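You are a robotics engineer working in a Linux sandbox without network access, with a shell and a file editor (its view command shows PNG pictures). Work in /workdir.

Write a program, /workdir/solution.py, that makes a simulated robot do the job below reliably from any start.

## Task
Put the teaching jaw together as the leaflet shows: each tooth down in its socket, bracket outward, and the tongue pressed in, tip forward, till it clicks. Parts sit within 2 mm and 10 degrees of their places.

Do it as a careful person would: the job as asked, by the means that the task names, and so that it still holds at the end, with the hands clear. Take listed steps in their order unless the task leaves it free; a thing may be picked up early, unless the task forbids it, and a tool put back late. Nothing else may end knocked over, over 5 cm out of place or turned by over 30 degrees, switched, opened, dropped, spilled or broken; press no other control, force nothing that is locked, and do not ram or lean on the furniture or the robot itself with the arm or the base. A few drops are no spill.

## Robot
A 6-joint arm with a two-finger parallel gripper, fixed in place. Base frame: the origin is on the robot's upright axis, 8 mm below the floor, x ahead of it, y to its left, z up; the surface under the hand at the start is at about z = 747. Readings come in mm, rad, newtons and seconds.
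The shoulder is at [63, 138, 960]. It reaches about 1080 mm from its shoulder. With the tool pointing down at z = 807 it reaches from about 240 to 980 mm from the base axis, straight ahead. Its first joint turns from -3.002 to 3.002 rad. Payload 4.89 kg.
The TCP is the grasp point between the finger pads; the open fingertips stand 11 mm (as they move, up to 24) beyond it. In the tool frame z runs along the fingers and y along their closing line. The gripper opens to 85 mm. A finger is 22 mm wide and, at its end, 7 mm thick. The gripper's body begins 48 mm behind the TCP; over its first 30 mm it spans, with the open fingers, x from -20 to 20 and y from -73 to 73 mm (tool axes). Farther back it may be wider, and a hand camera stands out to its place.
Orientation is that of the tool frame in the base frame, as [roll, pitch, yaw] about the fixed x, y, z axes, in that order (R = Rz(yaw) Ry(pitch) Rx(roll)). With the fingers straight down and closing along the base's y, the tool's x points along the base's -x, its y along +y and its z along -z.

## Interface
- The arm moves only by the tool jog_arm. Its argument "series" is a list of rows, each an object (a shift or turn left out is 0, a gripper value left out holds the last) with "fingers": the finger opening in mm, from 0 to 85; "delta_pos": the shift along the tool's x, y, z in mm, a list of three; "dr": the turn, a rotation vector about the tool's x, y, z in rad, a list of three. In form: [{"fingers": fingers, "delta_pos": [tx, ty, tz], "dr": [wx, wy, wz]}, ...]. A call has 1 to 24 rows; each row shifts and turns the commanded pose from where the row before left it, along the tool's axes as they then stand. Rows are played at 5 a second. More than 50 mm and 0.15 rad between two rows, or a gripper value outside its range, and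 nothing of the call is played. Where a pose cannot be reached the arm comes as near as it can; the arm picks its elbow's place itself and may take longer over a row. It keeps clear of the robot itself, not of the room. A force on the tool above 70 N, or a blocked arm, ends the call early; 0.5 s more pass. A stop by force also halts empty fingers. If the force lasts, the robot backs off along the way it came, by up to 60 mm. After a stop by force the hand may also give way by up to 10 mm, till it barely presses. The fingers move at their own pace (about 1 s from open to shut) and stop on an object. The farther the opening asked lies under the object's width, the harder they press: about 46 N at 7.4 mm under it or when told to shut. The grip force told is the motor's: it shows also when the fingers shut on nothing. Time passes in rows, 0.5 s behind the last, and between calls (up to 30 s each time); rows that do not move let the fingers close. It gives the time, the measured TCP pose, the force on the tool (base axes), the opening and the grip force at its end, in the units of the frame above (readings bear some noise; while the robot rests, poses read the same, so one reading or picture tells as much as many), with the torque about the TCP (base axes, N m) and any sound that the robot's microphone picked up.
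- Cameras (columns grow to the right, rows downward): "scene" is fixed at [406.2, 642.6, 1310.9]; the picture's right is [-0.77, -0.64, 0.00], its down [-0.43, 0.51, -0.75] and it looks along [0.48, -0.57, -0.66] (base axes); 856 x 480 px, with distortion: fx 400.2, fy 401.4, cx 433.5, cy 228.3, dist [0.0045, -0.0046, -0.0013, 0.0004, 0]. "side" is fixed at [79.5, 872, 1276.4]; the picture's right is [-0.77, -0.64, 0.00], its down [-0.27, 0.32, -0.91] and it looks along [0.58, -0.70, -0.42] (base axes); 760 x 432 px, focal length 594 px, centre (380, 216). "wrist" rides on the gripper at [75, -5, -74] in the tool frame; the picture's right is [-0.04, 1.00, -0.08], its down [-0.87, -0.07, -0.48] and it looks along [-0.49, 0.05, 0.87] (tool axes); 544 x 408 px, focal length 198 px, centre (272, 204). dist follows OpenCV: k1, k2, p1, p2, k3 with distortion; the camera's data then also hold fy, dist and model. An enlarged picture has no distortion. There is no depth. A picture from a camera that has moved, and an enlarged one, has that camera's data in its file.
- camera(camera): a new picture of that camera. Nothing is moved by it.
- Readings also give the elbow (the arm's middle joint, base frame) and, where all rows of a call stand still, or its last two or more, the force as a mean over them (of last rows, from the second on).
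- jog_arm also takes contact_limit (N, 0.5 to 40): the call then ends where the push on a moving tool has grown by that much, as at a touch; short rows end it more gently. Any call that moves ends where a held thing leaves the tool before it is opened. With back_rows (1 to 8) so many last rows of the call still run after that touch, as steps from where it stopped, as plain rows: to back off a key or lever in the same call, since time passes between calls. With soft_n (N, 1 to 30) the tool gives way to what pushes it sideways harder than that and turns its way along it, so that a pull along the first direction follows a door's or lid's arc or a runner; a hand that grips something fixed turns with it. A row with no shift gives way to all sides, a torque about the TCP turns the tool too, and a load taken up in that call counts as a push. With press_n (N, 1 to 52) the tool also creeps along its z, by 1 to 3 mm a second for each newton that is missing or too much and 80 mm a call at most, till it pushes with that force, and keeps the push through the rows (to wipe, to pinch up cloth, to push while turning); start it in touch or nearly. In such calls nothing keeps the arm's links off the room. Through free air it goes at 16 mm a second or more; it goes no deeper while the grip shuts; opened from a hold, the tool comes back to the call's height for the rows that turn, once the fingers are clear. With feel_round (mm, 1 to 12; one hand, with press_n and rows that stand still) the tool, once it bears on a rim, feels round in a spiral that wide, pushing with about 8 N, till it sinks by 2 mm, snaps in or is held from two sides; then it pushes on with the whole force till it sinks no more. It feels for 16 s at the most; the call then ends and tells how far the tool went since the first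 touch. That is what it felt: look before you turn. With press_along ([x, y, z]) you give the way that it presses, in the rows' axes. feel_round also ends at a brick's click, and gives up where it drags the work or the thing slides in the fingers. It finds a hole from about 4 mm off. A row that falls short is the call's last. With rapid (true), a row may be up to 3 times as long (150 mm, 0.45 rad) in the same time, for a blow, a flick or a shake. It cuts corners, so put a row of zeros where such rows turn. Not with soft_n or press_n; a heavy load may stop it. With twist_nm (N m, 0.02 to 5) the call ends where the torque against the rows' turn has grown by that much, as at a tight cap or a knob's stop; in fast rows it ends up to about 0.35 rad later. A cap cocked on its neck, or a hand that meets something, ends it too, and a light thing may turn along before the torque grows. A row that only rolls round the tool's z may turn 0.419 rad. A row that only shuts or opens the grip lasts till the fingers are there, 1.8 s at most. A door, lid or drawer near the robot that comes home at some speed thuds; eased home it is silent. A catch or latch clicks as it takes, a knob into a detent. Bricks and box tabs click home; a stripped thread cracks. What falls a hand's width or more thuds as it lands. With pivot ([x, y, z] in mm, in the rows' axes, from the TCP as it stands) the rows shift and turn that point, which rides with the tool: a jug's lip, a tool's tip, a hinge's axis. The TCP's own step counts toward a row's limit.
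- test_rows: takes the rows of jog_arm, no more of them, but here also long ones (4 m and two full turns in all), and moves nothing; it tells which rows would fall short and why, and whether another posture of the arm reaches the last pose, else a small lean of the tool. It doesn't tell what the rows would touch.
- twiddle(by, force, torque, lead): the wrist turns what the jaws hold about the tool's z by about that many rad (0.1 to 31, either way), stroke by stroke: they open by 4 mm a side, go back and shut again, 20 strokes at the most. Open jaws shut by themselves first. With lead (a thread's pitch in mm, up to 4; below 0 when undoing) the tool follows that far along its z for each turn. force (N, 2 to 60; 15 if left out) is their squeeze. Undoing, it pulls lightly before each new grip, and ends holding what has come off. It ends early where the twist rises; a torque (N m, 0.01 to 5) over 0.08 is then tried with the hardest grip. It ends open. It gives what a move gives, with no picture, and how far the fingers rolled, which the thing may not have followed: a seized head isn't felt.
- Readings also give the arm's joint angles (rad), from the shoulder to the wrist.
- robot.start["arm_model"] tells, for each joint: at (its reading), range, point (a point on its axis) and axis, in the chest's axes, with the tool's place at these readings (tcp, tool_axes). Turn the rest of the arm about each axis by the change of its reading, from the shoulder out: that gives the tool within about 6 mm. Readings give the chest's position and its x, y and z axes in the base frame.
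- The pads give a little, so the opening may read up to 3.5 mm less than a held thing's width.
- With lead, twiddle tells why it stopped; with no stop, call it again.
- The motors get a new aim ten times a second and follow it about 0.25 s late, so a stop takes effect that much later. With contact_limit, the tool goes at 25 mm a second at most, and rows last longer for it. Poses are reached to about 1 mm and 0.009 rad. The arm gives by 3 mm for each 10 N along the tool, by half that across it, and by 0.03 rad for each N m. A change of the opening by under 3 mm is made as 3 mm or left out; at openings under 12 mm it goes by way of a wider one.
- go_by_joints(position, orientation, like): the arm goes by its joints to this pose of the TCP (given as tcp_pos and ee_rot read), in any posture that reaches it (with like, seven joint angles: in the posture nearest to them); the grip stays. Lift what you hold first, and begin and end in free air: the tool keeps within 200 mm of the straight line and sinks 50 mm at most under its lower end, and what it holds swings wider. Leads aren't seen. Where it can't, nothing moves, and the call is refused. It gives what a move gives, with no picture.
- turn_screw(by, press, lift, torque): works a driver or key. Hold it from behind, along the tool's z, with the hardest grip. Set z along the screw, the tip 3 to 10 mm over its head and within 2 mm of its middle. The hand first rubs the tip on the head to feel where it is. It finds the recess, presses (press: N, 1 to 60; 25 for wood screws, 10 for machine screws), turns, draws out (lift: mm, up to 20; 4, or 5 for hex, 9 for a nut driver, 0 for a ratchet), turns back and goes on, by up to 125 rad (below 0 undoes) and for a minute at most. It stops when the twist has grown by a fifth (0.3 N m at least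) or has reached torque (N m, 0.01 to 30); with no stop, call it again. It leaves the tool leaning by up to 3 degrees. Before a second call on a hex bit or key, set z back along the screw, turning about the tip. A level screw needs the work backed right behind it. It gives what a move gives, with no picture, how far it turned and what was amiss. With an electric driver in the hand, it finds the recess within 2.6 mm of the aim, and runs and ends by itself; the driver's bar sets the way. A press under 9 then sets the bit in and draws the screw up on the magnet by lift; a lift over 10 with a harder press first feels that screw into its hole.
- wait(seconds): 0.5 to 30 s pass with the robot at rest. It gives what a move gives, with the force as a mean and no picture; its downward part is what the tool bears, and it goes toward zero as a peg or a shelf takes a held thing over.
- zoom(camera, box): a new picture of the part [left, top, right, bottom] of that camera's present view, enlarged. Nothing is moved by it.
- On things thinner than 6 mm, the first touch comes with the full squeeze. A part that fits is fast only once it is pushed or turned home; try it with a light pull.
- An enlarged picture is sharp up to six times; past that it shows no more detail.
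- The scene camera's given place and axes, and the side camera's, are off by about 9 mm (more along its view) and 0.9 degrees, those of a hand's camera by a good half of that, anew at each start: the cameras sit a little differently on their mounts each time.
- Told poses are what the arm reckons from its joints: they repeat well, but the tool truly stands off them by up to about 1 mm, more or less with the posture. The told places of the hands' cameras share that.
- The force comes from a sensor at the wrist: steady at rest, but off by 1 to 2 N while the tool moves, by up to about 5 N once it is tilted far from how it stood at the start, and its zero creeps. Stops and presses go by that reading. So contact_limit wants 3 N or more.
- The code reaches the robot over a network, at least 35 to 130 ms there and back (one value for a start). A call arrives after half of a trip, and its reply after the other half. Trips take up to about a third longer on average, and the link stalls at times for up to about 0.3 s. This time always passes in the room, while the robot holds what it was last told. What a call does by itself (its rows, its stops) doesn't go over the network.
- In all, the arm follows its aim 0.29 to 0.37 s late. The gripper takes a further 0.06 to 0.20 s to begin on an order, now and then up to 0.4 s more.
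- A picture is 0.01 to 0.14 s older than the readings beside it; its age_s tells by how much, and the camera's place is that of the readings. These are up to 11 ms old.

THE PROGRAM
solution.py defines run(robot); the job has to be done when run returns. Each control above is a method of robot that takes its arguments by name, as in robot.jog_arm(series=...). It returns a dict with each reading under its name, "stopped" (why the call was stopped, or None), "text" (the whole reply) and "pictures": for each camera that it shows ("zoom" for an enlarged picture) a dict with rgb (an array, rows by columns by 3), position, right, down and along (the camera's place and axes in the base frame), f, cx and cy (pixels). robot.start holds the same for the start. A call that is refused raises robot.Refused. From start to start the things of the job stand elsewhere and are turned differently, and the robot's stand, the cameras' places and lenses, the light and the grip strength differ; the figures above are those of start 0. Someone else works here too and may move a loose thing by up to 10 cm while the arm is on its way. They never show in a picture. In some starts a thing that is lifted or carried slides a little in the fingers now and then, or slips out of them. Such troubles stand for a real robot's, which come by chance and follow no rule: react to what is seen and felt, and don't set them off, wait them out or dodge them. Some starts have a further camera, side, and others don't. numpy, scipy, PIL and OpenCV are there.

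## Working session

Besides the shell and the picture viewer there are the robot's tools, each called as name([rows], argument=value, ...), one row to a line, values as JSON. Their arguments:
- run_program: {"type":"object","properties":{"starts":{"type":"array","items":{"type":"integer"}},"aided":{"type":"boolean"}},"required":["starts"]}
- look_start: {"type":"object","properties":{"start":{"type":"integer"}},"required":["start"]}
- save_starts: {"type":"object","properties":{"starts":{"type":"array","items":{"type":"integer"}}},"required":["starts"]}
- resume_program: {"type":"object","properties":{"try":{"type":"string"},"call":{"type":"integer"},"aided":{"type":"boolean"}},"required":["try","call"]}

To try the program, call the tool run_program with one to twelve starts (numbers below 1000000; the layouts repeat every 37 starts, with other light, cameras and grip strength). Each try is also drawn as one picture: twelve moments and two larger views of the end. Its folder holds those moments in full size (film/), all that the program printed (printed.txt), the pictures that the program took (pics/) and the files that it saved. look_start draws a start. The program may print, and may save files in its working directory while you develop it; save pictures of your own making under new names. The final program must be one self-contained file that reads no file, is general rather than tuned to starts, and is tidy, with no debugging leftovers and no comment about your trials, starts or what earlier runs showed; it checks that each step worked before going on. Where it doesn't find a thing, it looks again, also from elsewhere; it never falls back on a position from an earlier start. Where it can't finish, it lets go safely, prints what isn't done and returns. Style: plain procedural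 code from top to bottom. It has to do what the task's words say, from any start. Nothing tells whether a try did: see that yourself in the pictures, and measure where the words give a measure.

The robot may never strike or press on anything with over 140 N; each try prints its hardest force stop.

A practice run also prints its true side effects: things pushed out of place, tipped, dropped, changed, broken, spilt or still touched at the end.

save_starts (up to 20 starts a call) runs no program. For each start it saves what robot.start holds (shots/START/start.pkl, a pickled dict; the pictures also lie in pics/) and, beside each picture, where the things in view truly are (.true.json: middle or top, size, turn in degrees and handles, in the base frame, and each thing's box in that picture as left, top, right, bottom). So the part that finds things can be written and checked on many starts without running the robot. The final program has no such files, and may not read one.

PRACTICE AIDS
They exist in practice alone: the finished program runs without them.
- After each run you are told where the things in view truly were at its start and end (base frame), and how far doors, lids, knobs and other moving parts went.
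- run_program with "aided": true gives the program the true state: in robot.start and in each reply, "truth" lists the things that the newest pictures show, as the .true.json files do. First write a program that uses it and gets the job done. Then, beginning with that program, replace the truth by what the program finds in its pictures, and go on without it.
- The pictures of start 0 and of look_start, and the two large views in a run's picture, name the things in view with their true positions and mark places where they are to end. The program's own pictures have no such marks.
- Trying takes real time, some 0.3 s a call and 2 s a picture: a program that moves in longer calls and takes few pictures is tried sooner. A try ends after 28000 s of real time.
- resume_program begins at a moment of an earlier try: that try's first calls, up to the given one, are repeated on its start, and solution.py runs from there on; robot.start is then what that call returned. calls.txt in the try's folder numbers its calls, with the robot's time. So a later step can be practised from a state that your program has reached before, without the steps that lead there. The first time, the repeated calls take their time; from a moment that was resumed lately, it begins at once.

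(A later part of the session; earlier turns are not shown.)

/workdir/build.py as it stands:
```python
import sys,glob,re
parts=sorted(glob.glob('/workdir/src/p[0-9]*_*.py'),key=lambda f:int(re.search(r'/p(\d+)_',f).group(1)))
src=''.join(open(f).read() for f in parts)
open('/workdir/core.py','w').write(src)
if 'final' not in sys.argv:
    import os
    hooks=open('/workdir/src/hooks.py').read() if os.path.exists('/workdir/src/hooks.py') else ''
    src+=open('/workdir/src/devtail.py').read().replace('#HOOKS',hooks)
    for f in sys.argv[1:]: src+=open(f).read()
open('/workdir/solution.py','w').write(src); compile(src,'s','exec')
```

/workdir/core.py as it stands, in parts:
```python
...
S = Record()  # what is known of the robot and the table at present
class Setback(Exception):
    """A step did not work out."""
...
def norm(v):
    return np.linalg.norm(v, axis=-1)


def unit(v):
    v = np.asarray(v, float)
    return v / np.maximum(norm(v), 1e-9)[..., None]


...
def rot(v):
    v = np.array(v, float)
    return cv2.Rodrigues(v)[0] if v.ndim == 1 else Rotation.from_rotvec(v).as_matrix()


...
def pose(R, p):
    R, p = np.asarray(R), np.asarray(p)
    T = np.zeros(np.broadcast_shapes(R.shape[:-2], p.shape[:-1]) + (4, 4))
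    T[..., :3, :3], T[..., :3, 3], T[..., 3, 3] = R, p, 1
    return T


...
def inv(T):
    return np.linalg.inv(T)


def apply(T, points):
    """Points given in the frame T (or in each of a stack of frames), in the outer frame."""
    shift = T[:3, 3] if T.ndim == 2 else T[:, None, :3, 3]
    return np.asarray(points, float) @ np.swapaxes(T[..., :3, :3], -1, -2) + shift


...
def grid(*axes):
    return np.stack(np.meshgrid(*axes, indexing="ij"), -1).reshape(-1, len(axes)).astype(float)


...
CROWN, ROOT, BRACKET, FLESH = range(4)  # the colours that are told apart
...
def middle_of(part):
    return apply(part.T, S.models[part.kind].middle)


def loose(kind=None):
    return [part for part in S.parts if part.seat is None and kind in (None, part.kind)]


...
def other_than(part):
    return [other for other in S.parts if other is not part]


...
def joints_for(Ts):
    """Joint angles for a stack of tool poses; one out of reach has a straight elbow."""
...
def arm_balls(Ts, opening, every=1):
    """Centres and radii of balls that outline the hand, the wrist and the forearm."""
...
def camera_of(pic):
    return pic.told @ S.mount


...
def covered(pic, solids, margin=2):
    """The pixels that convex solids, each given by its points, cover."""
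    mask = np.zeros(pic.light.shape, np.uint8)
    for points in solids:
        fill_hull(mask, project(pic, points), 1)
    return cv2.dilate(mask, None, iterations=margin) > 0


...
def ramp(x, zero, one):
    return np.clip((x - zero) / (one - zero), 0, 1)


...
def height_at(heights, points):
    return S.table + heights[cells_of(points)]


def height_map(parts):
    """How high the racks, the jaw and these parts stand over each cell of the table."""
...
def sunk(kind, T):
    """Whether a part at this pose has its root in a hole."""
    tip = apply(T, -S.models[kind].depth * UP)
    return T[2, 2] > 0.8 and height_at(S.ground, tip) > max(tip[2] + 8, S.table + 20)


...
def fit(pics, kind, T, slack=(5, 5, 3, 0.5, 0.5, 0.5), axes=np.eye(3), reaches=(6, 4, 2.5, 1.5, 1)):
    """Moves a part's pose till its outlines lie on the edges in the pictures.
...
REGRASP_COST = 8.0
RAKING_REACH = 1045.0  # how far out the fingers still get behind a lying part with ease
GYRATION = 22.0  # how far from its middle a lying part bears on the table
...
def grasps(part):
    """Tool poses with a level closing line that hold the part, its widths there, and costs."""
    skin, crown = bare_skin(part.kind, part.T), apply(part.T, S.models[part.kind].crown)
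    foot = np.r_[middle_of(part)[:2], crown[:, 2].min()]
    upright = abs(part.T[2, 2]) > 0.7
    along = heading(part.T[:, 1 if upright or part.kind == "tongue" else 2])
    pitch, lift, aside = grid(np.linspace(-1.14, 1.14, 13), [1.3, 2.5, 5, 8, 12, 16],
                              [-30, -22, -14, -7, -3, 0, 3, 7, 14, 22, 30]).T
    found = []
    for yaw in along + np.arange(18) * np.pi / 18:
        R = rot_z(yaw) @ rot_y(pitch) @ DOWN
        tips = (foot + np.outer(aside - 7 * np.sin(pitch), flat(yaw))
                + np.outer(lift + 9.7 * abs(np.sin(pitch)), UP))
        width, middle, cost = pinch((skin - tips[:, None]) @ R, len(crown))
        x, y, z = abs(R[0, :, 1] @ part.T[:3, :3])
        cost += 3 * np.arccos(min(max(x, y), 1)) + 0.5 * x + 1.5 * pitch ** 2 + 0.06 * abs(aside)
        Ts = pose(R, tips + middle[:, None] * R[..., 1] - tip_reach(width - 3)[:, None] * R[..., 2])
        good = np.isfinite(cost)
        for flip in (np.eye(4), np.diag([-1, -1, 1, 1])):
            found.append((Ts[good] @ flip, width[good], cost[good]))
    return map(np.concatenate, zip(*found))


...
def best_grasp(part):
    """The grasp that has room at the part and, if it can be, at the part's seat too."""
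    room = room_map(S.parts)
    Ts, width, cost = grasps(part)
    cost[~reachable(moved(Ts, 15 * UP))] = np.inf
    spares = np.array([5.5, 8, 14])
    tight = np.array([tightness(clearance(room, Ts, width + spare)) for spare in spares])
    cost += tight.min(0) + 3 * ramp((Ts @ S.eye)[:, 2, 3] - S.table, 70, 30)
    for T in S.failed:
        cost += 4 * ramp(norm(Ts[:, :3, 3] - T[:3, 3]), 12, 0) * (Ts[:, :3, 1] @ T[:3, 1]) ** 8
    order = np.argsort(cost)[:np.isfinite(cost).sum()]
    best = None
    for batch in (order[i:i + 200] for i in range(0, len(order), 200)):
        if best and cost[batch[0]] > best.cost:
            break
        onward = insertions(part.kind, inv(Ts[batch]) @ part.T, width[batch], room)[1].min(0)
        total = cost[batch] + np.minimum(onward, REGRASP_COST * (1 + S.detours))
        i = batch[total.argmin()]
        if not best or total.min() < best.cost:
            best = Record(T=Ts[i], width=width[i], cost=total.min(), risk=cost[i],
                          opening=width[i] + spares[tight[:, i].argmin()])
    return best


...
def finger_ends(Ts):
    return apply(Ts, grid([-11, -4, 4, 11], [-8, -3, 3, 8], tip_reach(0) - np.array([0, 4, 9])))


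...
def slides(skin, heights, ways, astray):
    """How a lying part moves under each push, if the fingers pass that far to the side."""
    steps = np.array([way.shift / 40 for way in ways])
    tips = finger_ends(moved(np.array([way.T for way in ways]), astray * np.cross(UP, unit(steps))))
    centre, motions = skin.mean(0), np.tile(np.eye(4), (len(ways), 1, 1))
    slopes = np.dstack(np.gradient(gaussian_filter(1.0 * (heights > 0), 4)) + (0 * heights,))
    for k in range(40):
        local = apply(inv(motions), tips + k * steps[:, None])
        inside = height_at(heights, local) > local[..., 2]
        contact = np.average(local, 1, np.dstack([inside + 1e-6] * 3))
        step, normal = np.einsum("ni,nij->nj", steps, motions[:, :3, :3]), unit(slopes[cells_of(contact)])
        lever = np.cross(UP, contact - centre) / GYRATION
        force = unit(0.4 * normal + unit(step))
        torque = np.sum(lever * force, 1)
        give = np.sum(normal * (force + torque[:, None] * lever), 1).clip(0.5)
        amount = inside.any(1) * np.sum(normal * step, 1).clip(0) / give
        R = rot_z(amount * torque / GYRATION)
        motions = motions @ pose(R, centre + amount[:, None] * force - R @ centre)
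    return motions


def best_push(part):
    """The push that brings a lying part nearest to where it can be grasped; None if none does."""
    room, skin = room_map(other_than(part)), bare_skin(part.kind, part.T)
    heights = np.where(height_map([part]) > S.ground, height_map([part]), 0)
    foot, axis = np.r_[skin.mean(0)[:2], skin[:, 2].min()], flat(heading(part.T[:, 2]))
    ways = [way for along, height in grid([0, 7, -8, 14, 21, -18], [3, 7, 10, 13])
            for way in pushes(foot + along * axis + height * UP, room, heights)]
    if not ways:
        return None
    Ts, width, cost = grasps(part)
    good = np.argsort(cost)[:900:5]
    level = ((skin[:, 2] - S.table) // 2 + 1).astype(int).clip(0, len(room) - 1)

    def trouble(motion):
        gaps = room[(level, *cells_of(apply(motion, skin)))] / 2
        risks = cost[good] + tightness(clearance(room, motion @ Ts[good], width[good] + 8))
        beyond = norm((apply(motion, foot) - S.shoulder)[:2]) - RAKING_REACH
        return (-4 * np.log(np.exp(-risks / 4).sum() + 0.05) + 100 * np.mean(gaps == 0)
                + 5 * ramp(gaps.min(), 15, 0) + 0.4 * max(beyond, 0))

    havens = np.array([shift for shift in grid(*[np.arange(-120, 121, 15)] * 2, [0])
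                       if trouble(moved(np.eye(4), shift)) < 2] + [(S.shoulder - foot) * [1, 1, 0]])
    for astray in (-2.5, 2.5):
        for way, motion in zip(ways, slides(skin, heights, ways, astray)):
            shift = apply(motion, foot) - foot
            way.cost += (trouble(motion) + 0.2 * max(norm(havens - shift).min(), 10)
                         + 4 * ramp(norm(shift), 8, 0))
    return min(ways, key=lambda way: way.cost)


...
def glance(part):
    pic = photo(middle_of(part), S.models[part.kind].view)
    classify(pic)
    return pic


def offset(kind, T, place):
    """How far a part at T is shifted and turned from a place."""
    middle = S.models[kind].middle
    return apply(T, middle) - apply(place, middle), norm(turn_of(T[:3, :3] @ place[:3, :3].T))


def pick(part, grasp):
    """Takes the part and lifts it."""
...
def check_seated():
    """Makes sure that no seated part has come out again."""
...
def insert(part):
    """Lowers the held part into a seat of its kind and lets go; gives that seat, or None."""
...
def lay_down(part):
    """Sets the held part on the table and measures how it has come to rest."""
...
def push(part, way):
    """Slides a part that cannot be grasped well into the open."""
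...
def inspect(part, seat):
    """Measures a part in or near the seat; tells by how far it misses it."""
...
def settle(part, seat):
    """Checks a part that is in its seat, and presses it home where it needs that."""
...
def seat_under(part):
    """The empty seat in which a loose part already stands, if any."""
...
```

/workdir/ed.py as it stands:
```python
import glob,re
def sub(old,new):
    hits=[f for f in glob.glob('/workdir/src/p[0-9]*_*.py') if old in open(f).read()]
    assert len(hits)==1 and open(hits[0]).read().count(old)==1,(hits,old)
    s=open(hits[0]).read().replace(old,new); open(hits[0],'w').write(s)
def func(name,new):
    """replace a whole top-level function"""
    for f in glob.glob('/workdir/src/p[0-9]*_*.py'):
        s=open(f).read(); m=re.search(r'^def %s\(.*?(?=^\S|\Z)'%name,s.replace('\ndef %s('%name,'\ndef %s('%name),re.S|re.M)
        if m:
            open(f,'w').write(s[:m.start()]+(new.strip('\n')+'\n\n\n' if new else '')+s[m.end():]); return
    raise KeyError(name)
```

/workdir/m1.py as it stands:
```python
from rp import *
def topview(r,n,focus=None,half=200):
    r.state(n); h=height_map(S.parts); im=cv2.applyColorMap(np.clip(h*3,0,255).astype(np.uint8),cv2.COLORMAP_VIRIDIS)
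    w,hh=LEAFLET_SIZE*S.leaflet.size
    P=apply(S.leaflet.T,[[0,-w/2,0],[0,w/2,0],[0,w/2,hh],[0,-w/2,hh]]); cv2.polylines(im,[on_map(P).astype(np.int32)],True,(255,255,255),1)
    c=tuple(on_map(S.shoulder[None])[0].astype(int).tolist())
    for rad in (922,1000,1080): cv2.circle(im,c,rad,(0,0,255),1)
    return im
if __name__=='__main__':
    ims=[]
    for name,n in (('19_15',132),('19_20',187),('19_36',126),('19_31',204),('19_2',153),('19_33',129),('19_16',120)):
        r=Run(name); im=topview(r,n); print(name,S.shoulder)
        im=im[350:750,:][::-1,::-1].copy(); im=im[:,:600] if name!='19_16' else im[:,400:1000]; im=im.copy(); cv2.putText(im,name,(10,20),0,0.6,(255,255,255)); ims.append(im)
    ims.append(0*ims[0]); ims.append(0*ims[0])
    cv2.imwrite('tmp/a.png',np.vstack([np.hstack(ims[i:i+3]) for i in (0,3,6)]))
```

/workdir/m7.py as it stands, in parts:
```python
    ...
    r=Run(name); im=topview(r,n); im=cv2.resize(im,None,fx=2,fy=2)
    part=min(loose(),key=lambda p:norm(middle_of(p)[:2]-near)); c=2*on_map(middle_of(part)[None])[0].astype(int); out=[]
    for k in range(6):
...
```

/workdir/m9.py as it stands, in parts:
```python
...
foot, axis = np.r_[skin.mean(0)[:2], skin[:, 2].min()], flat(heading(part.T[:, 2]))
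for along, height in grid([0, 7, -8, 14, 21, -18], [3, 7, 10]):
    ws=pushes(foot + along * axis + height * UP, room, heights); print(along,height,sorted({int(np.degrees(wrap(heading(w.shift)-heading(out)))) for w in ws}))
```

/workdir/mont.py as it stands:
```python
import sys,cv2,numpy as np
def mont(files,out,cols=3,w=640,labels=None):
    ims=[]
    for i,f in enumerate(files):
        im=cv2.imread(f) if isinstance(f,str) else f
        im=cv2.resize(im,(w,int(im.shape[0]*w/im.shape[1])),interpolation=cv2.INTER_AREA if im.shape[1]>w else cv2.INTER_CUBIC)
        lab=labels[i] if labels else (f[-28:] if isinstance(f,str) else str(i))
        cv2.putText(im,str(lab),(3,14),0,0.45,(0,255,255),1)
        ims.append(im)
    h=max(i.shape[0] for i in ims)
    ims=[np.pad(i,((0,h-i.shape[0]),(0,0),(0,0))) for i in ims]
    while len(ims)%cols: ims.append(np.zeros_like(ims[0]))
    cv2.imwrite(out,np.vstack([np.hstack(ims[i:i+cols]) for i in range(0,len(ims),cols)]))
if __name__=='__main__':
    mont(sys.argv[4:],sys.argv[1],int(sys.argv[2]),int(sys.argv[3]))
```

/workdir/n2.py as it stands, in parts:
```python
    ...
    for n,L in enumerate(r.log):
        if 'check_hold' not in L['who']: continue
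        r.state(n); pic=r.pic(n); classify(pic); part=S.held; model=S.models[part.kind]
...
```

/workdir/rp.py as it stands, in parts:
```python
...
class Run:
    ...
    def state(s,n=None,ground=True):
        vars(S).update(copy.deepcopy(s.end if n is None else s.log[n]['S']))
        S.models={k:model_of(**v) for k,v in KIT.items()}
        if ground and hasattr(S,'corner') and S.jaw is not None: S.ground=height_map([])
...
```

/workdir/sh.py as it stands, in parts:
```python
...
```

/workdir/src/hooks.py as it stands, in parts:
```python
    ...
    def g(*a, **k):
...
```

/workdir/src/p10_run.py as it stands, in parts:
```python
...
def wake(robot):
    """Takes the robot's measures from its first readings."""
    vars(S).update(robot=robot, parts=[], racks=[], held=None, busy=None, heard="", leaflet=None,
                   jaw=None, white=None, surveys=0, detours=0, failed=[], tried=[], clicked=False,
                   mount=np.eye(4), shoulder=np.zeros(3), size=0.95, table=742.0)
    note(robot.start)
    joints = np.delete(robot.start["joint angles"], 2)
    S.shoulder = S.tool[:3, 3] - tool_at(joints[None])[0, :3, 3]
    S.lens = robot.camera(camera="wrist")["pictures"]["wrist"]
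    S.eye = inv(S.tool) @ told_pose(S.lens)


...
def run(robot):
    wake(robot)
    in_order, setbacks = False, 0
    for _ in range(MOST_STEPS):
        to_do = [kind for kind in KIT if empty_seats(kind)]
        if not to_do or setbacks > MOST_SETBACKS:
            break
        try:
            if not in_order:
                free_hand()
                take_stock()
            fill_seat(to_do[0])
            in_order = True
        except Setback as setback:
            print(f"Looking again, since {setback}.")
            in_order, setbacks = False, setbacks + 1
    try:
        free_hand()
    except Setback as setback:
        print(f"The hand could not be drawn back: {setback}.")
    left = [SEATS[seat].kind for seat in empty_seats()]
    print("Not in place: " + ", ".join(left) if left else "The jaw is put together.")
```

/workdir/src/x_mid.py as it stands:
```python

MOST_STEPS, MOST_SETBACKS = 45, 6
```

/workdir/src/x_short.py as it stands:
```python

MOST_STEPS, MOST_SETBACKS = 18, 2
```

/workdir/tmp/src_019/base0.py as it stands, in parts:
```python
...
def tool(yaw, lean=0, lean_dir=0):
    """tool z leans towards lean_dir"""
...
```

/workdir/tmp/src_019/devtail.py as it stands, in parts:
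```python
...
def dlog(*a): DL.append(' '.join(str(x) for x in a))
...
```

```bash
cd /workdir && cat > e.py <<'E'
from ed import *
func("check_hold",'''
def root_overlap(pic, kind, T):
    """How well the root at this pose overlaps what has its colour, from 0 to 1."""
    pieces, shown = S.models[kind].pieces, pic.maps[..., ROOT]
    root, crown = (covered(pic, [apply(T, p)], 0) for p in (pieces[ROOT], pieces[CROWN][32:]))
    return np.nansum(shown * (root > crown)) / (np.nansum(np.maximum(shown, root > crown)) + 300)


def check_hold(part):
    """Measures how the part sits in the fingers; tells whether that is much as it was.

    A crown lies in the fingers' shadow, so a tooth is measured by its root.
    """
    pic, model, middle = glance(part), S.models[part.kind], middle_of(part)
    ray = unit(middle - camera_of(pic)[:3, 3])
    aslant = unit(np.cross(ray, S.tool[:3, 1]))
    axes = np.column_stack([ray, np.cross(aslant, ray), aslant])
    if ROOT in model.pieces:
        red, blue = np.moveaxis(pic.hue - S.white, -1, 0)
        root = ramp(blue, -0.1, -0.2) * ramp(red + blue, 0.4, 0.25) + 0 * pic.light
        pic.maps[..., ROOT], pic.maps[..., CROWN] = root, 1 - root
        around = np.vstack([model.pieces[ROOT] + d for d in grid(*[[-8, 8]] * 3)])
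        pic.maps[~covered(pic, [apply(part.T, around)])] = pic.maps[..., BRACKET] = np.nan
    seen = fit([pic], part.kind, part.T, (0.1, 0.2, 0.6, 0.02, 0.02, 0.005), axes)
    for R in rot(np.outer([0, -0.3, 0.3], ray)) if ROOT in model.pieces else []:
        swung = fit([pic], part.kind, pose(R, middle - R @ middle) @ part.T,
                    (0.1, 2, 2, 0.2, 0.02, 0.005), axes)
        if root_overlap(pic, part.kind, swung) > root_overlap(pic, part.kind, seen) + 0.14:
            seen = swung
    shift, turn = offset(part.kind, seen, part.T)
    part.T, S.in_hand = seen, inv(S.tool) @ seen
    return norm(shift) < 2.5 and turn < 0.12
''')
sub("""        cost += 3 * np.arccos(min(max(x, y), 1)) + 0.5 * x + 1.5 * pitch ** 2 + 0.06 * abs(aside)
""","""        cost += 3 * np.arccos(min(max(x, y), 1)) + 0.5 * x + 1.5 * pitch ** 2 + 0.06 * abs(aside)
        cost += 12 * ramp(z, 0.42, 0.7) * (part.kind != "tongue")
""")
E
python3 e.py; python3 build.py; cat > n3.py <<'E'
from m1 import *
r=Run(sys.argv[1])
for n in map(int,sys.argv[2:]):
    r.state(n); part=S.busy; S.parts=other_than(part)+[part]; w=best_push(part)
    tips=finger_ends(w.T[None])[0]; h=height_map([part]); h=np.where(h>S.ground,h,0)
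    print(n,middle_of(part),w.shift,'h %.1f'%(tips[:,2].min()-S.table),'x',w.T[:3,0],'z',w.T[:3,2],'q',joints_for(w.T[None])[0])
    print(' overlap',np.array([(height_at(h,tips+k*unit(w.shift))-tips[:,2]).max() for k in range(0,40,2)]))
E
python3 n3.py 23_15 0 15 24 33; grep -n "" runs/023_start15/calls.txt | sed -n 368,376p | cut -c1-200
```

```text
0 [897.76 656.48 744.57] [-17.87 -59.37   0.  ] h 11.9 x [0.51 0.53 0.67] z [ 0.47  0.49 -0.74] q [0.5  1.6  0.11 2.43 1.37 2.91]
 overlap [  1.73   3.73   3.73   3.73   3.73   3.73   3.73   1.73   1.73  -0.27  -2.99  -2.99  -4.39  -8.39  -8.39  -9.11 -11.94 -11.94 -11.94 -11.94]
15 [900.14 656.88 743.69] [-17.87 -59.37   0.  ] h 11.9 x [0.51 0.53 0.67] z [ 0.47  0.49 -0.74] q [0.5  1.59 0.14 2.45 1.36 2.91]
 overlap [  1.28   3.28   3.28   3.28   3.28   3.28   3.28  -0.72  -1.44  -1.44  -5.44  -6.84  -6.84 -10.84 -11.56 -11.56 -11.86 -11.86 -11.86 -11.86]
24 [900.53 656.41 743.51] [-17.87 -59.37   0.  ] h 11.8 x [0.5  0.52 0.69] z [ 0.48  0.5  -0.72] q [0.5  1.58 0.18 2.5  1.36 2.91]
 overlap [  1.14   3.14   3.14   3.14   3.14   3.14   3.14   3.14  -1.68  -1.68  -1.68  -7.2   -7.2   -7.2  -11.77 -11.77 -11.77 -11.77 -11.77 -11.77]
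33 [898.09 648.96 744.72] [-17.87 -59.37   0.  ] h 10.0 x [0.34 0.62 0.7 ] z [ 0.34  0.62 -0.71] q [0.45 1.57 0.2  2.45 1.15 2.67]
 overlap [  0.5    2.5    4.5    4.5    4.5    4.5    2.5    2.5    0.5   -2.43  -4.43  -6.05  -8.05 -10.01 -10.01 -10.01 -10.01 -10.01 -10.01 -10.01]
368:368 675.8 s jog_arm
369:369 678.4 s jog_arm
370:370 682.2 s jog_arm
371:371 684.1 s jog_arm
372:372 689.6 s jog_arm
373:373 693.5 s jog_arm
374:374 693.5 s zoom
375:375 696.4 s jog_arm
376:376 696.5 s zoom
```

```bash
cd /workdir && cat > e.py <<'E'
from ed import *
sub("inside = height_at(heights, local) > local[..., 2]","inside = height_at(heights, local) > local[..., 2] + 4")
E
python3 e.py; python3 build.py; sed -i "s/^cases=.*/cases=(('19_15',131,(898,656)),('23_15',24,(898,656)),('19_20',186,(887,658)),('19_36',125,(886,649)),('19_36',136,(782,717)),('19_31',203,(814,641)),('19_2',152,(834,687)),('19_16',119,(934,-18)),('19_31',247,(859,621)),('23_15',36,(896,590)),('19_36',170,(900,660)),('19_20',207,(892,662)))/; s/part=min(loose(),/S.parts=other_than(S.busy)+[S.busy]*bool(S.busy); part=min(loose(),/" m7.py; time python3 m7.py 0
```

```text
19_15 [1064] None lean 45 8s [1046] None lean 44 9s [1031] None lean 32 9s [1044] 49.9 lean 40 9s [1029] None lean 41 9s [1021] None lean 40 10s
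23_15 [1066] None lean 45 7s [1058] 50.5 lean 44 9s [1029] 21.0 lean 44 11s [989] 6.5
19_20 [1057] 11.1 lean 45 8s [1013] 2.8
19_36 [1051] 46.0 lean 42 9s [1032] 49.1 lean 32 10s [1040] 45.6 lean 42 9s [1012] None lean 29 10s [1024] 31.8 lean 41 10s [1001] 16.5 lean 40 11s
19_36 [1018] 16.7 lean 36 11s [1000] 30.1 lean 36 11s [984] 45.9 lean 32 11s [1023] 1.6
19_31 [990] 8.6 lean 29 12s [977] 7.5
19_2 [1036] None lean 32 10s [1020] 1.9
19_16 [875] 34.1 lean 0 11s [903] 4.2
19_31 [1012] None STUCK
23_15 [1024] 17.1 lean 32 12s [997] 2.9
19_36 [1068] 48.8 lean 47 7s [1049] 46.3 lean 45 9s [1042] 47.2 lean 41 9s [1034] None lean 32 9s [1042] 48.3 lean 38 9s [1032] 49.0 lean 32 9s
19_20 [1063] None lean 42 7s [1044] 2.7
real	5m42.530s
user	5m30.235s
sys	0m12.362s
```

View /workdir/tmp/a.png

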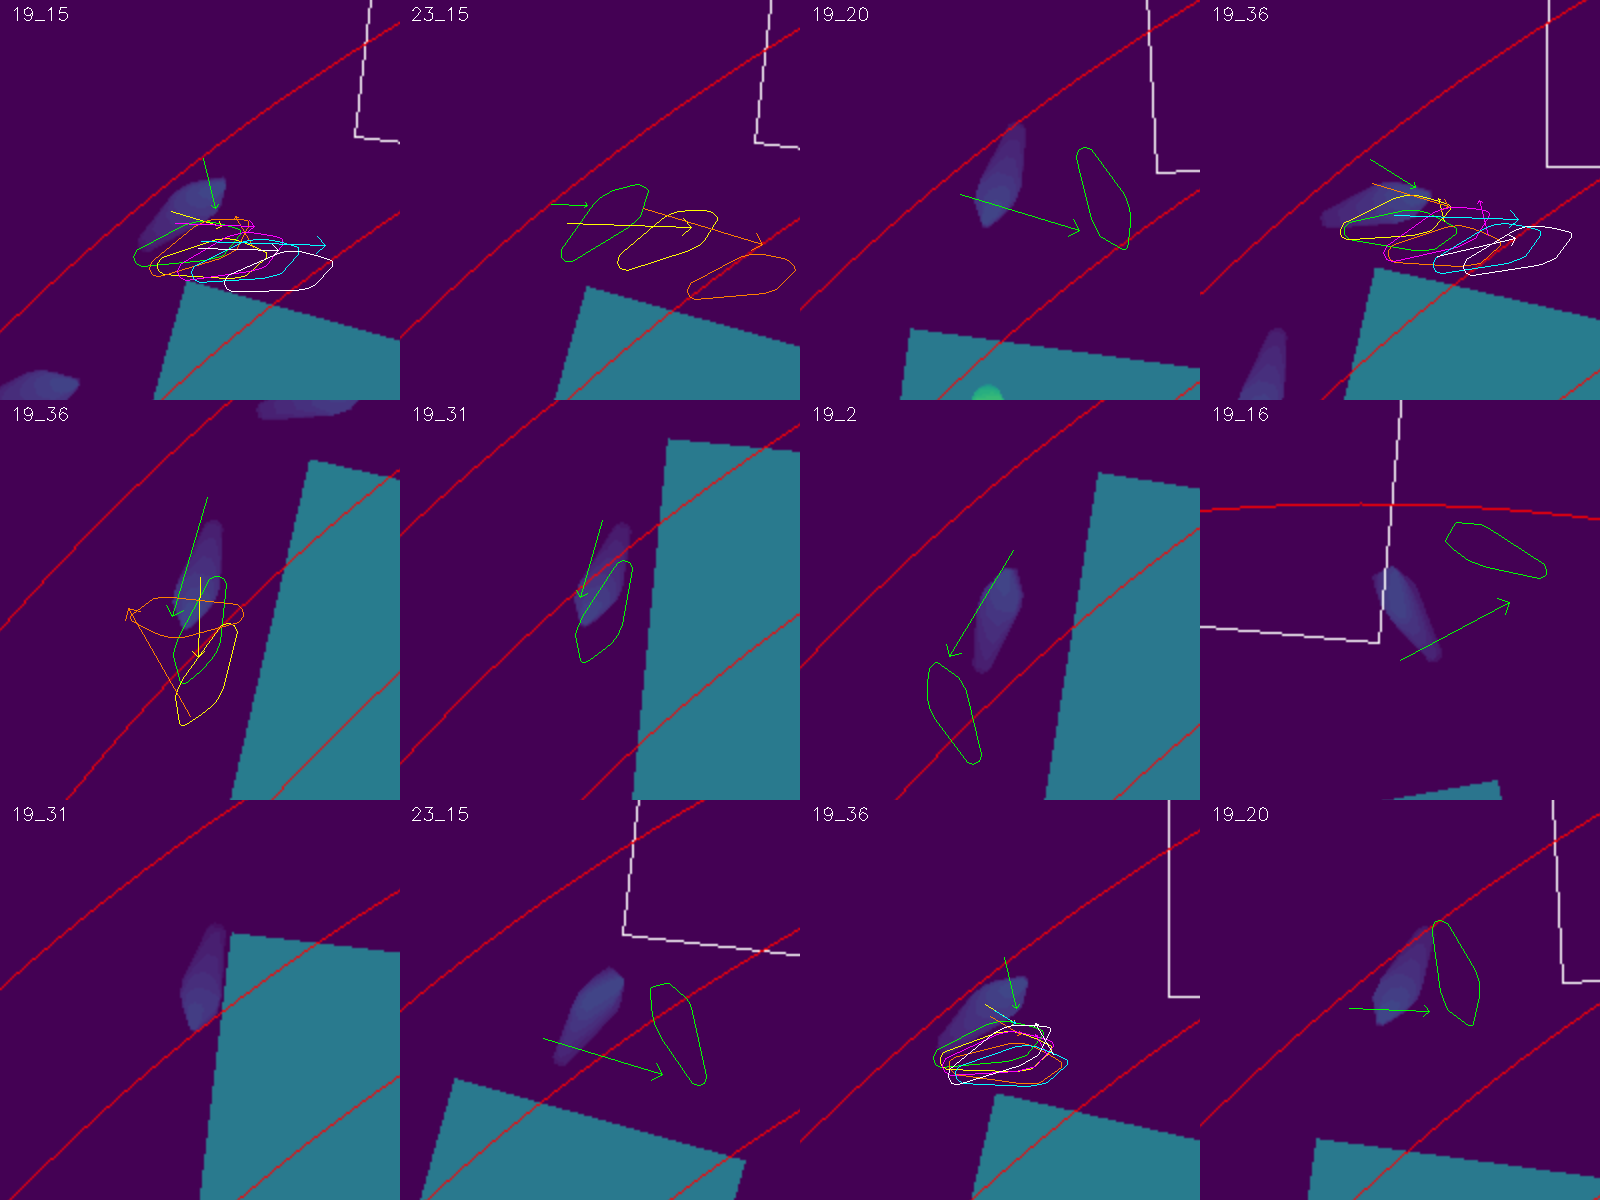

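```bash
cd /workdir && cat > e.py <<'E'
from ed import *
sub("local[..., 2] + 4","local[..., 2] + 3")
sub("+ 5 * ramp(gaps.min(), 15, 0) + 0.4 * max(beyond, 0))","+ 12 * ramp(gaps.min(), 32, 0) + 0.8 * max(beyond, 0))")
sub("RAKING_REACH = 1045.0","RAKING_REACH = 1054.0")
sub("[3, 7, 10, 13]","[3, 7, 10]")
E
python3 e.py; python3 build.py; time python3 m7.py 0
```

```text
19_15 [1064] None lean 46 6s [1055] None lean 42 6s [1030] None lean 38 7s [1008] None lean 44 8s [1005] None lean 44 8s [995] 2.8
23_15 [1066] None lean 45 6s [1057] 52.8 lean 42 7s [1035] 24.0 lean 46 8s [1008] 4.9
19_20 [1057] 11.1 lean 45 6s [1017] 2.4
19_36 [1051] 46.0 lean 42 6s [1037] 46.5 lean 38 7s [1026] None lean 40 7s [1012] None lean 32 7s [1008] None lean 41 8s [1008] None lean 41 8s
19_36 [1018] 16.7 lean 36 8s [1014] 2.9
19_31 [990] 8.6 lean 36 9s [1000] 7.3
19_2 [1036] None lean 36 8s [1015] 1.9
19_16 [875] 34.1 lean 0 10s [899] 4.2
19_31 [1012] None STUCK
23_15 [1024] 17.1 lean 32 10s [995] 3.4
19_36 [1068] 48.8 lean 46 6s [1047] 46.7 lean 42 7s [1022] 18.8 lean 36 9s [999] 3.8
19_20 [1063] None lean 42 6s [1043] 2.7
real	3m47.814s
user	3m38.719s
sys	0m9.040s
```

View /workdir/tmp/a.png

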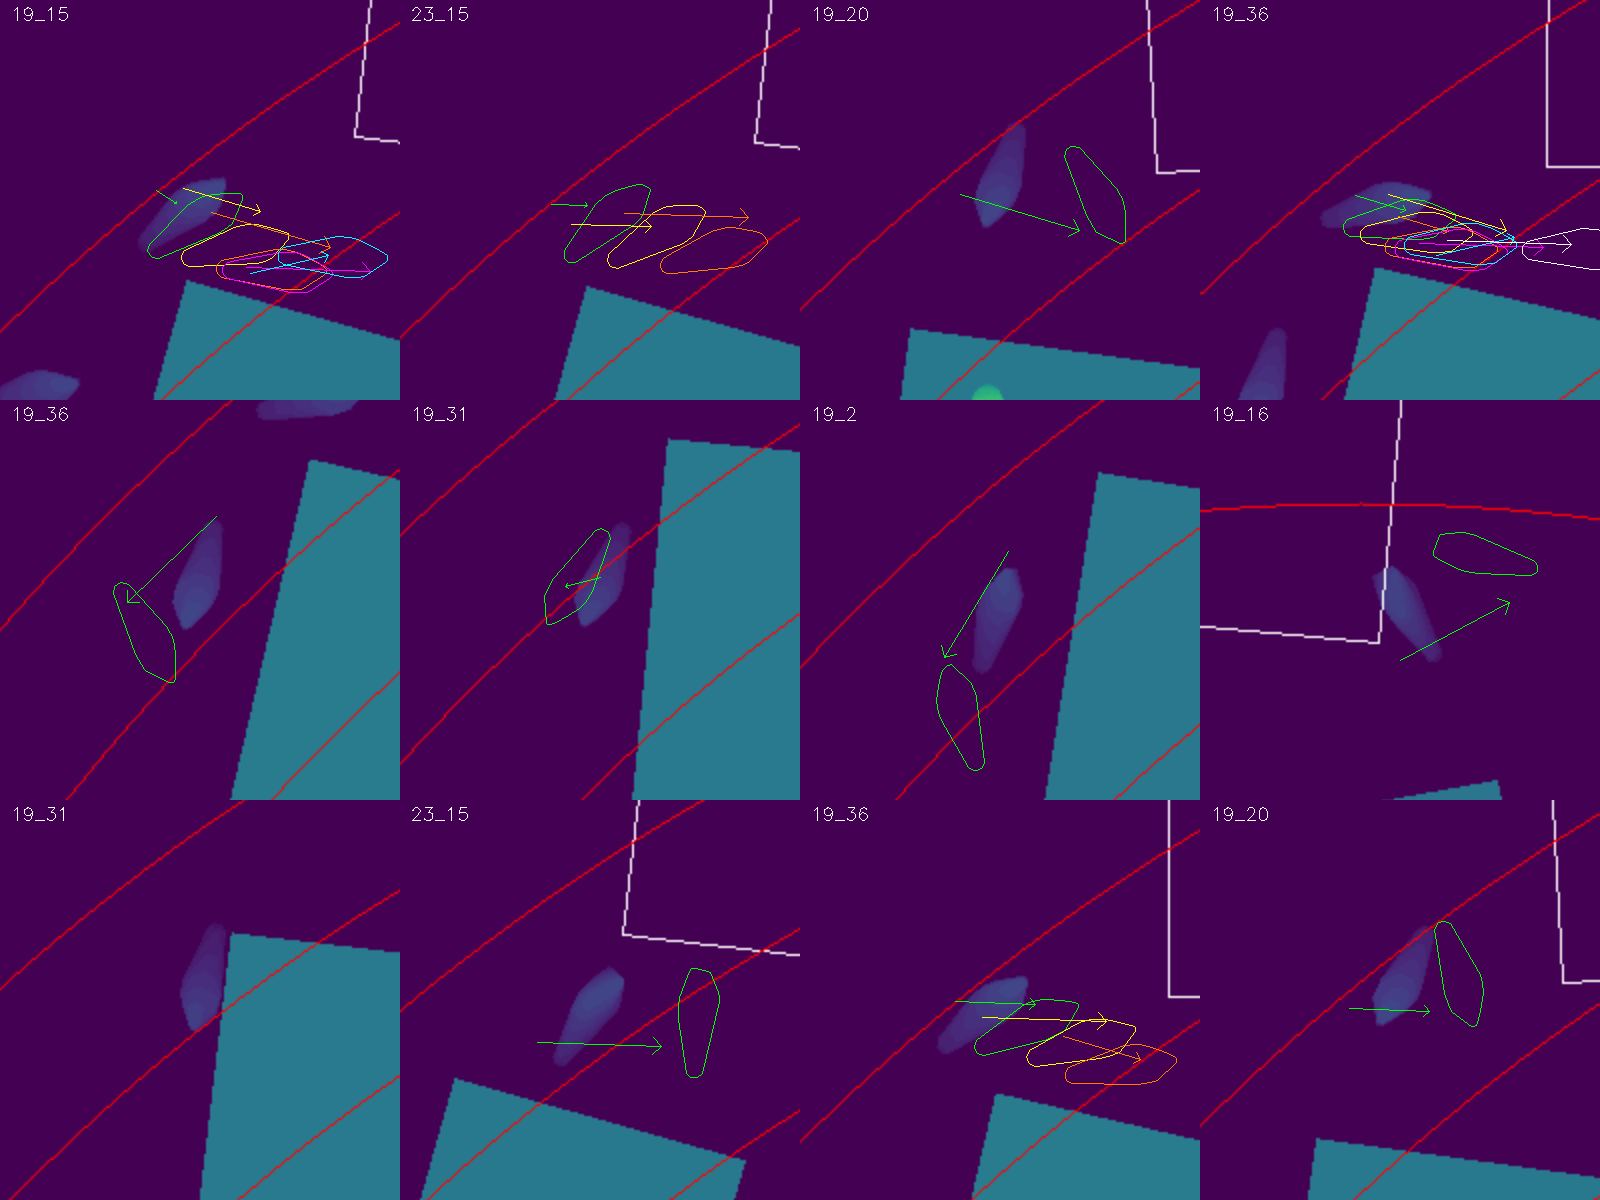

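```bash
cd /workdir && cat > e.py <<'E'
from ed import *
func("fill_seat",'''
def fetch(part):
    """Takes the part, or else pushes it to where that is easier; tells whether it is held."""
    grasp = best_grasp(part)
    if not grasp or grasp.risk > 8 + 2 * S.pushes:
        S.pushes += 1
        S.failed.append(part.T)
        way = None if sunk(part.kind, part.T) else best_push(part)
        if way:
            push(part, way)
            return False
    if not grasp:
        raise Setback(f"the hand cannot get at a loose {part.kind}")
    return pick(part, grasp)


def fill_seat(kind):
    """Brings one part of this kind into its seat, or else a step nearer to that."""
    if not loose(kind):
        raise Setback(f"no loose {kind} was found")
    S.busy = part = min(loose(kind), key=urgency)
    seat = seat_under(part)
    if seat is None or S.tried.count(seat) % 3 == 2:
        if not fetch(part):
            return
        S.busy = part = S.held
        S.clicked, seat = False, insert(part)
    if seat is None:
        S.regrasps += 1
        lay_down(part)
    else:
        S.tried.append(seat)
        settle(part, seat)
        S.busy, S.regrasps, S.pushes = None, 0, 0
        check_seated()
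''')
sub("detours=0","regrasps=0, pushes=0")
sub("(1 + S.detours)","(1 + S.regrasps)")
E
python3 e.py; python3 build.py; python3 mkres.py 19_15:131 19_20:186 19_36:125 19_31:203 19_2:152 19_33:128 19_16:119 src/x_short.py >/dev/null
cat > dl.sh <<'E'
#!/bin/bash
grep -v "^lower\|^inspect.*miss 0\.\|^check_hold.* [0-3]deg\|^press\|^lay_down\|^jaw err" runs/$1/dlog.txt | sed 's/ [0-9.]*s$//; s/| was.*| now/|/; s/| seat.*//' | cut -c1-${2:-130} | head -${3:-60}
E
chmod +x dl.sh
```

```text
(no output)
```

resume_program(try="019_start36", call=343, aided=true)

```text
start 36: the program ran to its end; ended at 1235 s after 255 calls; force stops 0; side effects: none; picture: runs/024_start36/film.png
truly, at the start (base frame, mm): teaching jaw middle [656.0, 346.0, 762.0], turned 178.0 degrees; incisor middle [882.0, 660.0, 742.0], turned -51.0 degrees; incisor middle [793.0, 715.0, 742.0], turned -170.0 degrees; incisor middle [871.0, 102.0, 742.0], turned -43.0 degrees; incisor middle [752.0, 171.0, 772.0], turned 94.0 degrees; canine tooth middle [748.0, 635.0, 776.0], turned 88.0 degrees; canine tooth middle [696.0, 105.0, 776.0], turned -59.0 degrees; premolar middle [689.0, 649.0, 771.0], turned -99.0 degrees; premolar middle [633.0, 163.0, 771.0], turned 100.0 degrees; premolar middle [733.0, 575.0, 771.0], turned 77.0 degrees; premolar middle [812.0, 269.0, 744.0], turned -67.0 degrees; large molar middle [686.0, 488.0, 762.0], turned -77.0 degrees; large molar middle [756.0, 109.0, 770.0], turned -84.0 degrees; small molar middle [692.0, 167.0, 770.0], turned -175.0 degrees; small molar middle [675.0, 588.0, 769.0], turned 77.0 degrees; model tongue middle [820.0, 109.0, 779.0], turned 4.0 degrees
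truly, at the end (base frame, mm): teaching jaw middle [656.0, 346.0, 762.0], turned 178.0 degrees; incisor middle [686.0, 406.0, 789.0], turned 146.0 degrees; incisor middle [649.0, 415.0, 789.0], turned -170.0 degrees; incisor middle [631.0, 409.0, 789.0], turned -149.0 degrees; incisor middle [668.0, 414.0, 789.0], turned 168.0 degrees; canine tooth middle [614.0, 395.0, 792.0], turned -136.0 degrees; canine tooth middle [702.0, 392.0, 792.0], turned 131.0 degrees; premolar middle [724.0, 350.0, 788.0], turned 106.0 degrees; premolar middle [715.0, 372.0, 788.0], turned 116.0 degrees; premolar middle [600.0, 375.0, 788.0], turned -121.0 degrees; premolar middle [589.0, 355.0, 788.0], turned -113.0 degrees; large molar middle [579.0, 325.0, 787.0], turned -103.0 degrees; large molar middle [732.0, 320.0, 787.0], turned 100.0 degrees; small molar middle [574.0, 291.0, 786.0], turned -95.0 degrees; small molar middle [735.0, 285.0, 786.0], turned 93.0 degrees; model tongue middle [655.0, 316.0, 779.0], turned 178.0 degrees
Looking again, since the hand met something on its way to the incisor.
The jaw is put together.
```

```bash
cd /workdir && ./dl.sh 024_start36
```

```text
best_grasp c3 #0 incisor [876.5  91.6 744.6] tilt 83: cost 19.1 lean 0 w 24.7 +8 y[-0.1  0.9 -0.5] z[ 1.   0.  -0.1] at [ 5.2  3.8
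best_push c3 #0 lean 9 shift [18.5 18.3  0. ] from [876.5  91.6 744.6]
  ident #0 [887.5 102.6 744.6] incisor 0.85  d[ 0.  -0.3  1.8] tilt 82/83 
best_grasp c15 #3 incisor [886.  649.2 745. ] tilt 83: cost 54.0 lean 44 w 55.9 +14 y[ 0.1 -0.   1. ] z[ 0.7  0.7 -0.1] at [-2.3  
best_push c15 #3 lean 42 shift [ -7.5 -24.9   0. ] from [886.  649.2 745. ]
  ident #3 [881.5 634.3 745. ] incisor 0.77  d[-0.2  0.3  1.9] tilt 83/83 
best_grasp c27 #6 incisor [782.4 717.7 744.5] tilt 83: cost 22.1 lean 33 w 21.8 +6 y[ 0.  -0.9  0.3] z[ 0.8 -0.2 -0.6] at [-3.5 -2
best_push c27 #6 lean 36 shift [-43.1  44.5   0. ] from [782.4 717.7 744.5]
  ident #6 [756.6 744.4 744.5] incisor 0.84  d[0.9 1.  1.5] tilt 82/83 
best_grasp c40 #9 incisor [889.4 105.2 745.1] tilt 83: cost 8.1 lean 44 w 20.4 +14 y[ 0.2 -0.9 -0.3] z[ 0.5  0.4 -0.7] at [-0.8 -0
insert c47 #10 seat 2 lean 43 rel [-0.   0.5  9.4] 0deg
best_grasp c62 #15 incisor [877.3 625.1 745.3] tilt 83: cost 28.3 lean 33 w 18.2 +6 y[0.1 0.9 0.5] z[ 0.8  0.2 -0.6] at [-2.8 -3. 
best_push c62 #15 lean 32 shift [ 18.7 -35.3   0. ] from [877.3 625.1 745.3]
  ident #15 [888.5 603.9 745.3] incisor 0.82  d[-0.3  0.4  1.2] tilt 82/83 
best_grasp c74 #18 incisor [743.6 766.3 745.1] tilt 83: cost 12.3 lean 54 w 24.9 +14 y[-0.   0.9 -0.5] z[ 0.5 -0.4 -0.8] at [-4.4 
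  ! pick c74 #18 the hand met something on its way to the incisor
  ident #26 [756.5 756.3 748.6] incisor 0.84  d[1.3 1.1 1.6] tilt 82/83 
survey c83 #20 lack [0, 0, 0, 0, 0, 0] racks 2
best_grasp c102 #29 incisor [893.1 595.1 744.7] tilt 83: None
best_push c102 #29 lean 36 shift [-32.5 -52.8   0. ] from [893.1 595.1 744.7]
  ident #29 [873.5 563.4 744.7] incisor 0.82  d[ 0.1 -0.1  1.6] tilt 82/83 
best_grasp c114 #32 incisor [743.9 766.4 745.1] tilt 83: cost 15.1 lean 54 w 24.6 +14 y[-0.   0.9 -0.5] z[ 0.5 -0.4 -0.8] at [-2.8
best_push c114 #32 lean 40 shift [-60.2 -14.6   0. ] from [743.9 766.4 745.1]
  ident #32 [707.8 757.6 745.1] incisor 0.85  d[0.4 0.8 1.4] tilt 82/83 
best_grasp c127 #35 incisor [869.9 551.7 745.1] tilt 83: cost 9.2 lean 33 w 19.8 +8 y[0.1 0.9 0.3] z[ 0.8  0.1 -0.6] at [ 0.4 -1.8
insert c133 #36 seat 3 lean 52 rel [-0.2  0.  16.4] 0deg
best_grasp c148 #41 incisor [723.1 760.  744.9] tilt 83: cost 12.4 lean 44 w 22.9 +14 y[ 0.   0.9 -0.3] z[ 0.6 -0.3 -0.7] at [-1.5
insert c154 #42 seat None lean 43 rel False
  ident #43 [495.6 461.9 745.6] incisor 0.86  d[1.2 0.8 1. ] tilt 82/83 
best_grasp c168 #46 incisor [498.2 462.5 744.5] tilt 83: cost 3.3 lean 54 w 20.1 +14 y[0.1 1.  0.2] z[ 0.5  0.1 -0.9] at [-3.1  0.
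insert c175 #47 seat 0 lean 30 rel [-0.6  0.1  5.2] 0deg
best_grasp c189 #52 incisor [752.8 171.  784.9] tilt 0: cost 2.2 lean 11 w 16.7 +14 y[ 1.  0. -0.] z[-0.   0.2 -1. ] at [-0.  -5.7
insert c195 #53 seat 1 lean 12 rel [-0.2 -0.2 12.7] 0deg
best_grasp c209 #58 tongue [820.4 109.  784.9] tilt 1: cost 1.0 lean 0 w 54.4 +14 y[ 1.  0. -0.] z[-0.  0. -1.] at [-0.2  7.   1.2
insert c216 #59 seat 14 lean 1 rel [-0.1 -0.8  3. ] 0deg
inspect c225 #61 miss 1.5 score 0.86 [-0.3 -0.   1.5] 1deg | seen  d[0.6 0.4 1.4] tilt 0/0 yaw 0 
FINAL worst mm, yaw, tilt [1.4 2.5 3. ]
cpu 71 pics 67 calls 255
```

```bash
cd /workdir && grep -B3 -A1 "! pick" runs/024_start36/dlog.txt | cut -c1-160; grep "^lower" runs/024_start36/dlog.txt | cut -c1-60 | head -30; cat > n4.py <<'E'
from rp import *
r=Run('24_36'); r.state(18); part=S.busy; g=best_grasp(part); c,rad=arm_balls(g.T[None],g.opening); h=height_map(S.parts)
print(joints_for(g.T[None]),g.risk); print(np.c_[c[0],rad,c[0,:,2]-rad-S.table,height_at(h,c[0])-S.table][-18:])
E
python3 n4.py
```

```text
  ident #15 [888.5 603.9 745.3] incisor 0.82  d[-0.3  0.4  1.2] tilt 82/83  0.1s
best_grasp c74 #18 incisor [743.6 766.3 745.1] tilt 83: cost 12.3 lean 54 w 24.9 +14 y[-0.   0.9 -0.5] z[ 0.5 -0.4 -0.8] at [-4.4 -3.7  5.7] 0.9s
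lower c78 #19 short 7.0 F[-4.8  0.2 -2.9] 0.0s
  ! pick c74 #18 the hand met something on its way to the incisor
  ident #26 [756.5 756.3 748.6] incisor 0.84  d[1.3 1.1 1.6] tilt 82/83  0.4s
lower c17 #3 short 1.1 F[-3.2  0.1  1.1] 0.0s
lower c78 #19 short 7.0 F[-4.8  0.2 -2.9] 0.0s
lower c105 #29 short 1.5 F[-2.4  0.4 -0.6] 0.0s
lower c118 #32 short 1.1 F[-3.9 -0.3 -2.7] 0.0s
lower c159 #43 short 1.0 F[-1.3  0.9  0.1] 0.0s
lower c222 #61 short 3.0 F[ 0.5 -0.7  4.1] 0.0s
lower c233 #63 short 10.3 F[1.  0.8 0.1] 0.0s
[[ 0.83  1.57  0.34  2.75  2.09 -2.73]] 9.169503864837937
[[666.05 802.18 804.3   24.    43.47   0.  ]
 [675.21 753.02 804.3   24.    43.47   0.  ]
 [684.37 703.87 804.3   24.    43.47   0.  ]
 [629.95 744.59 788.05  20.    31.22   0.  ]
 [632.83 745.13 835.13  42.    56.3    0.  ]
 [604.84 739.91 855.49  42.    76.66   0.  ]
 [572.86 733.95 878.76  52.    89.93   0.  ]
 [532.87 726.5  907.84  52.   119.01   0.  ]
 [706.85 755.78 884.84  23.   125.01   0.  ]
 [664.28 750.99 879.87  20.   123.04   0.  ]
 [494.37 678.21 828.79  43.    48.96   0.  ]
 [529.92 645.96 828.79  43.    48.96   0.  ]
 [565.47 613.7  828.79  43.    48.96   0.  ]
 [601.01 581.45 828.79  43.    48.96  35.48]
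 [558.8  549.8  847.27  43.    67.43   0.  ]
 [523.99 511.44 865.74  43.    85.91   0.  ]
 [479.68 462.61 889.26  43.   109.43   0.  ]
 [483.15 665.84 810.19  43.    30.36   0.  ]]
```

```bash
cd /workdir && python3 build.py src/x_mid.py && mkdir -p tmp/src_025 && cp src/*.py tmp/src_025/
```

```text
(no output)
```

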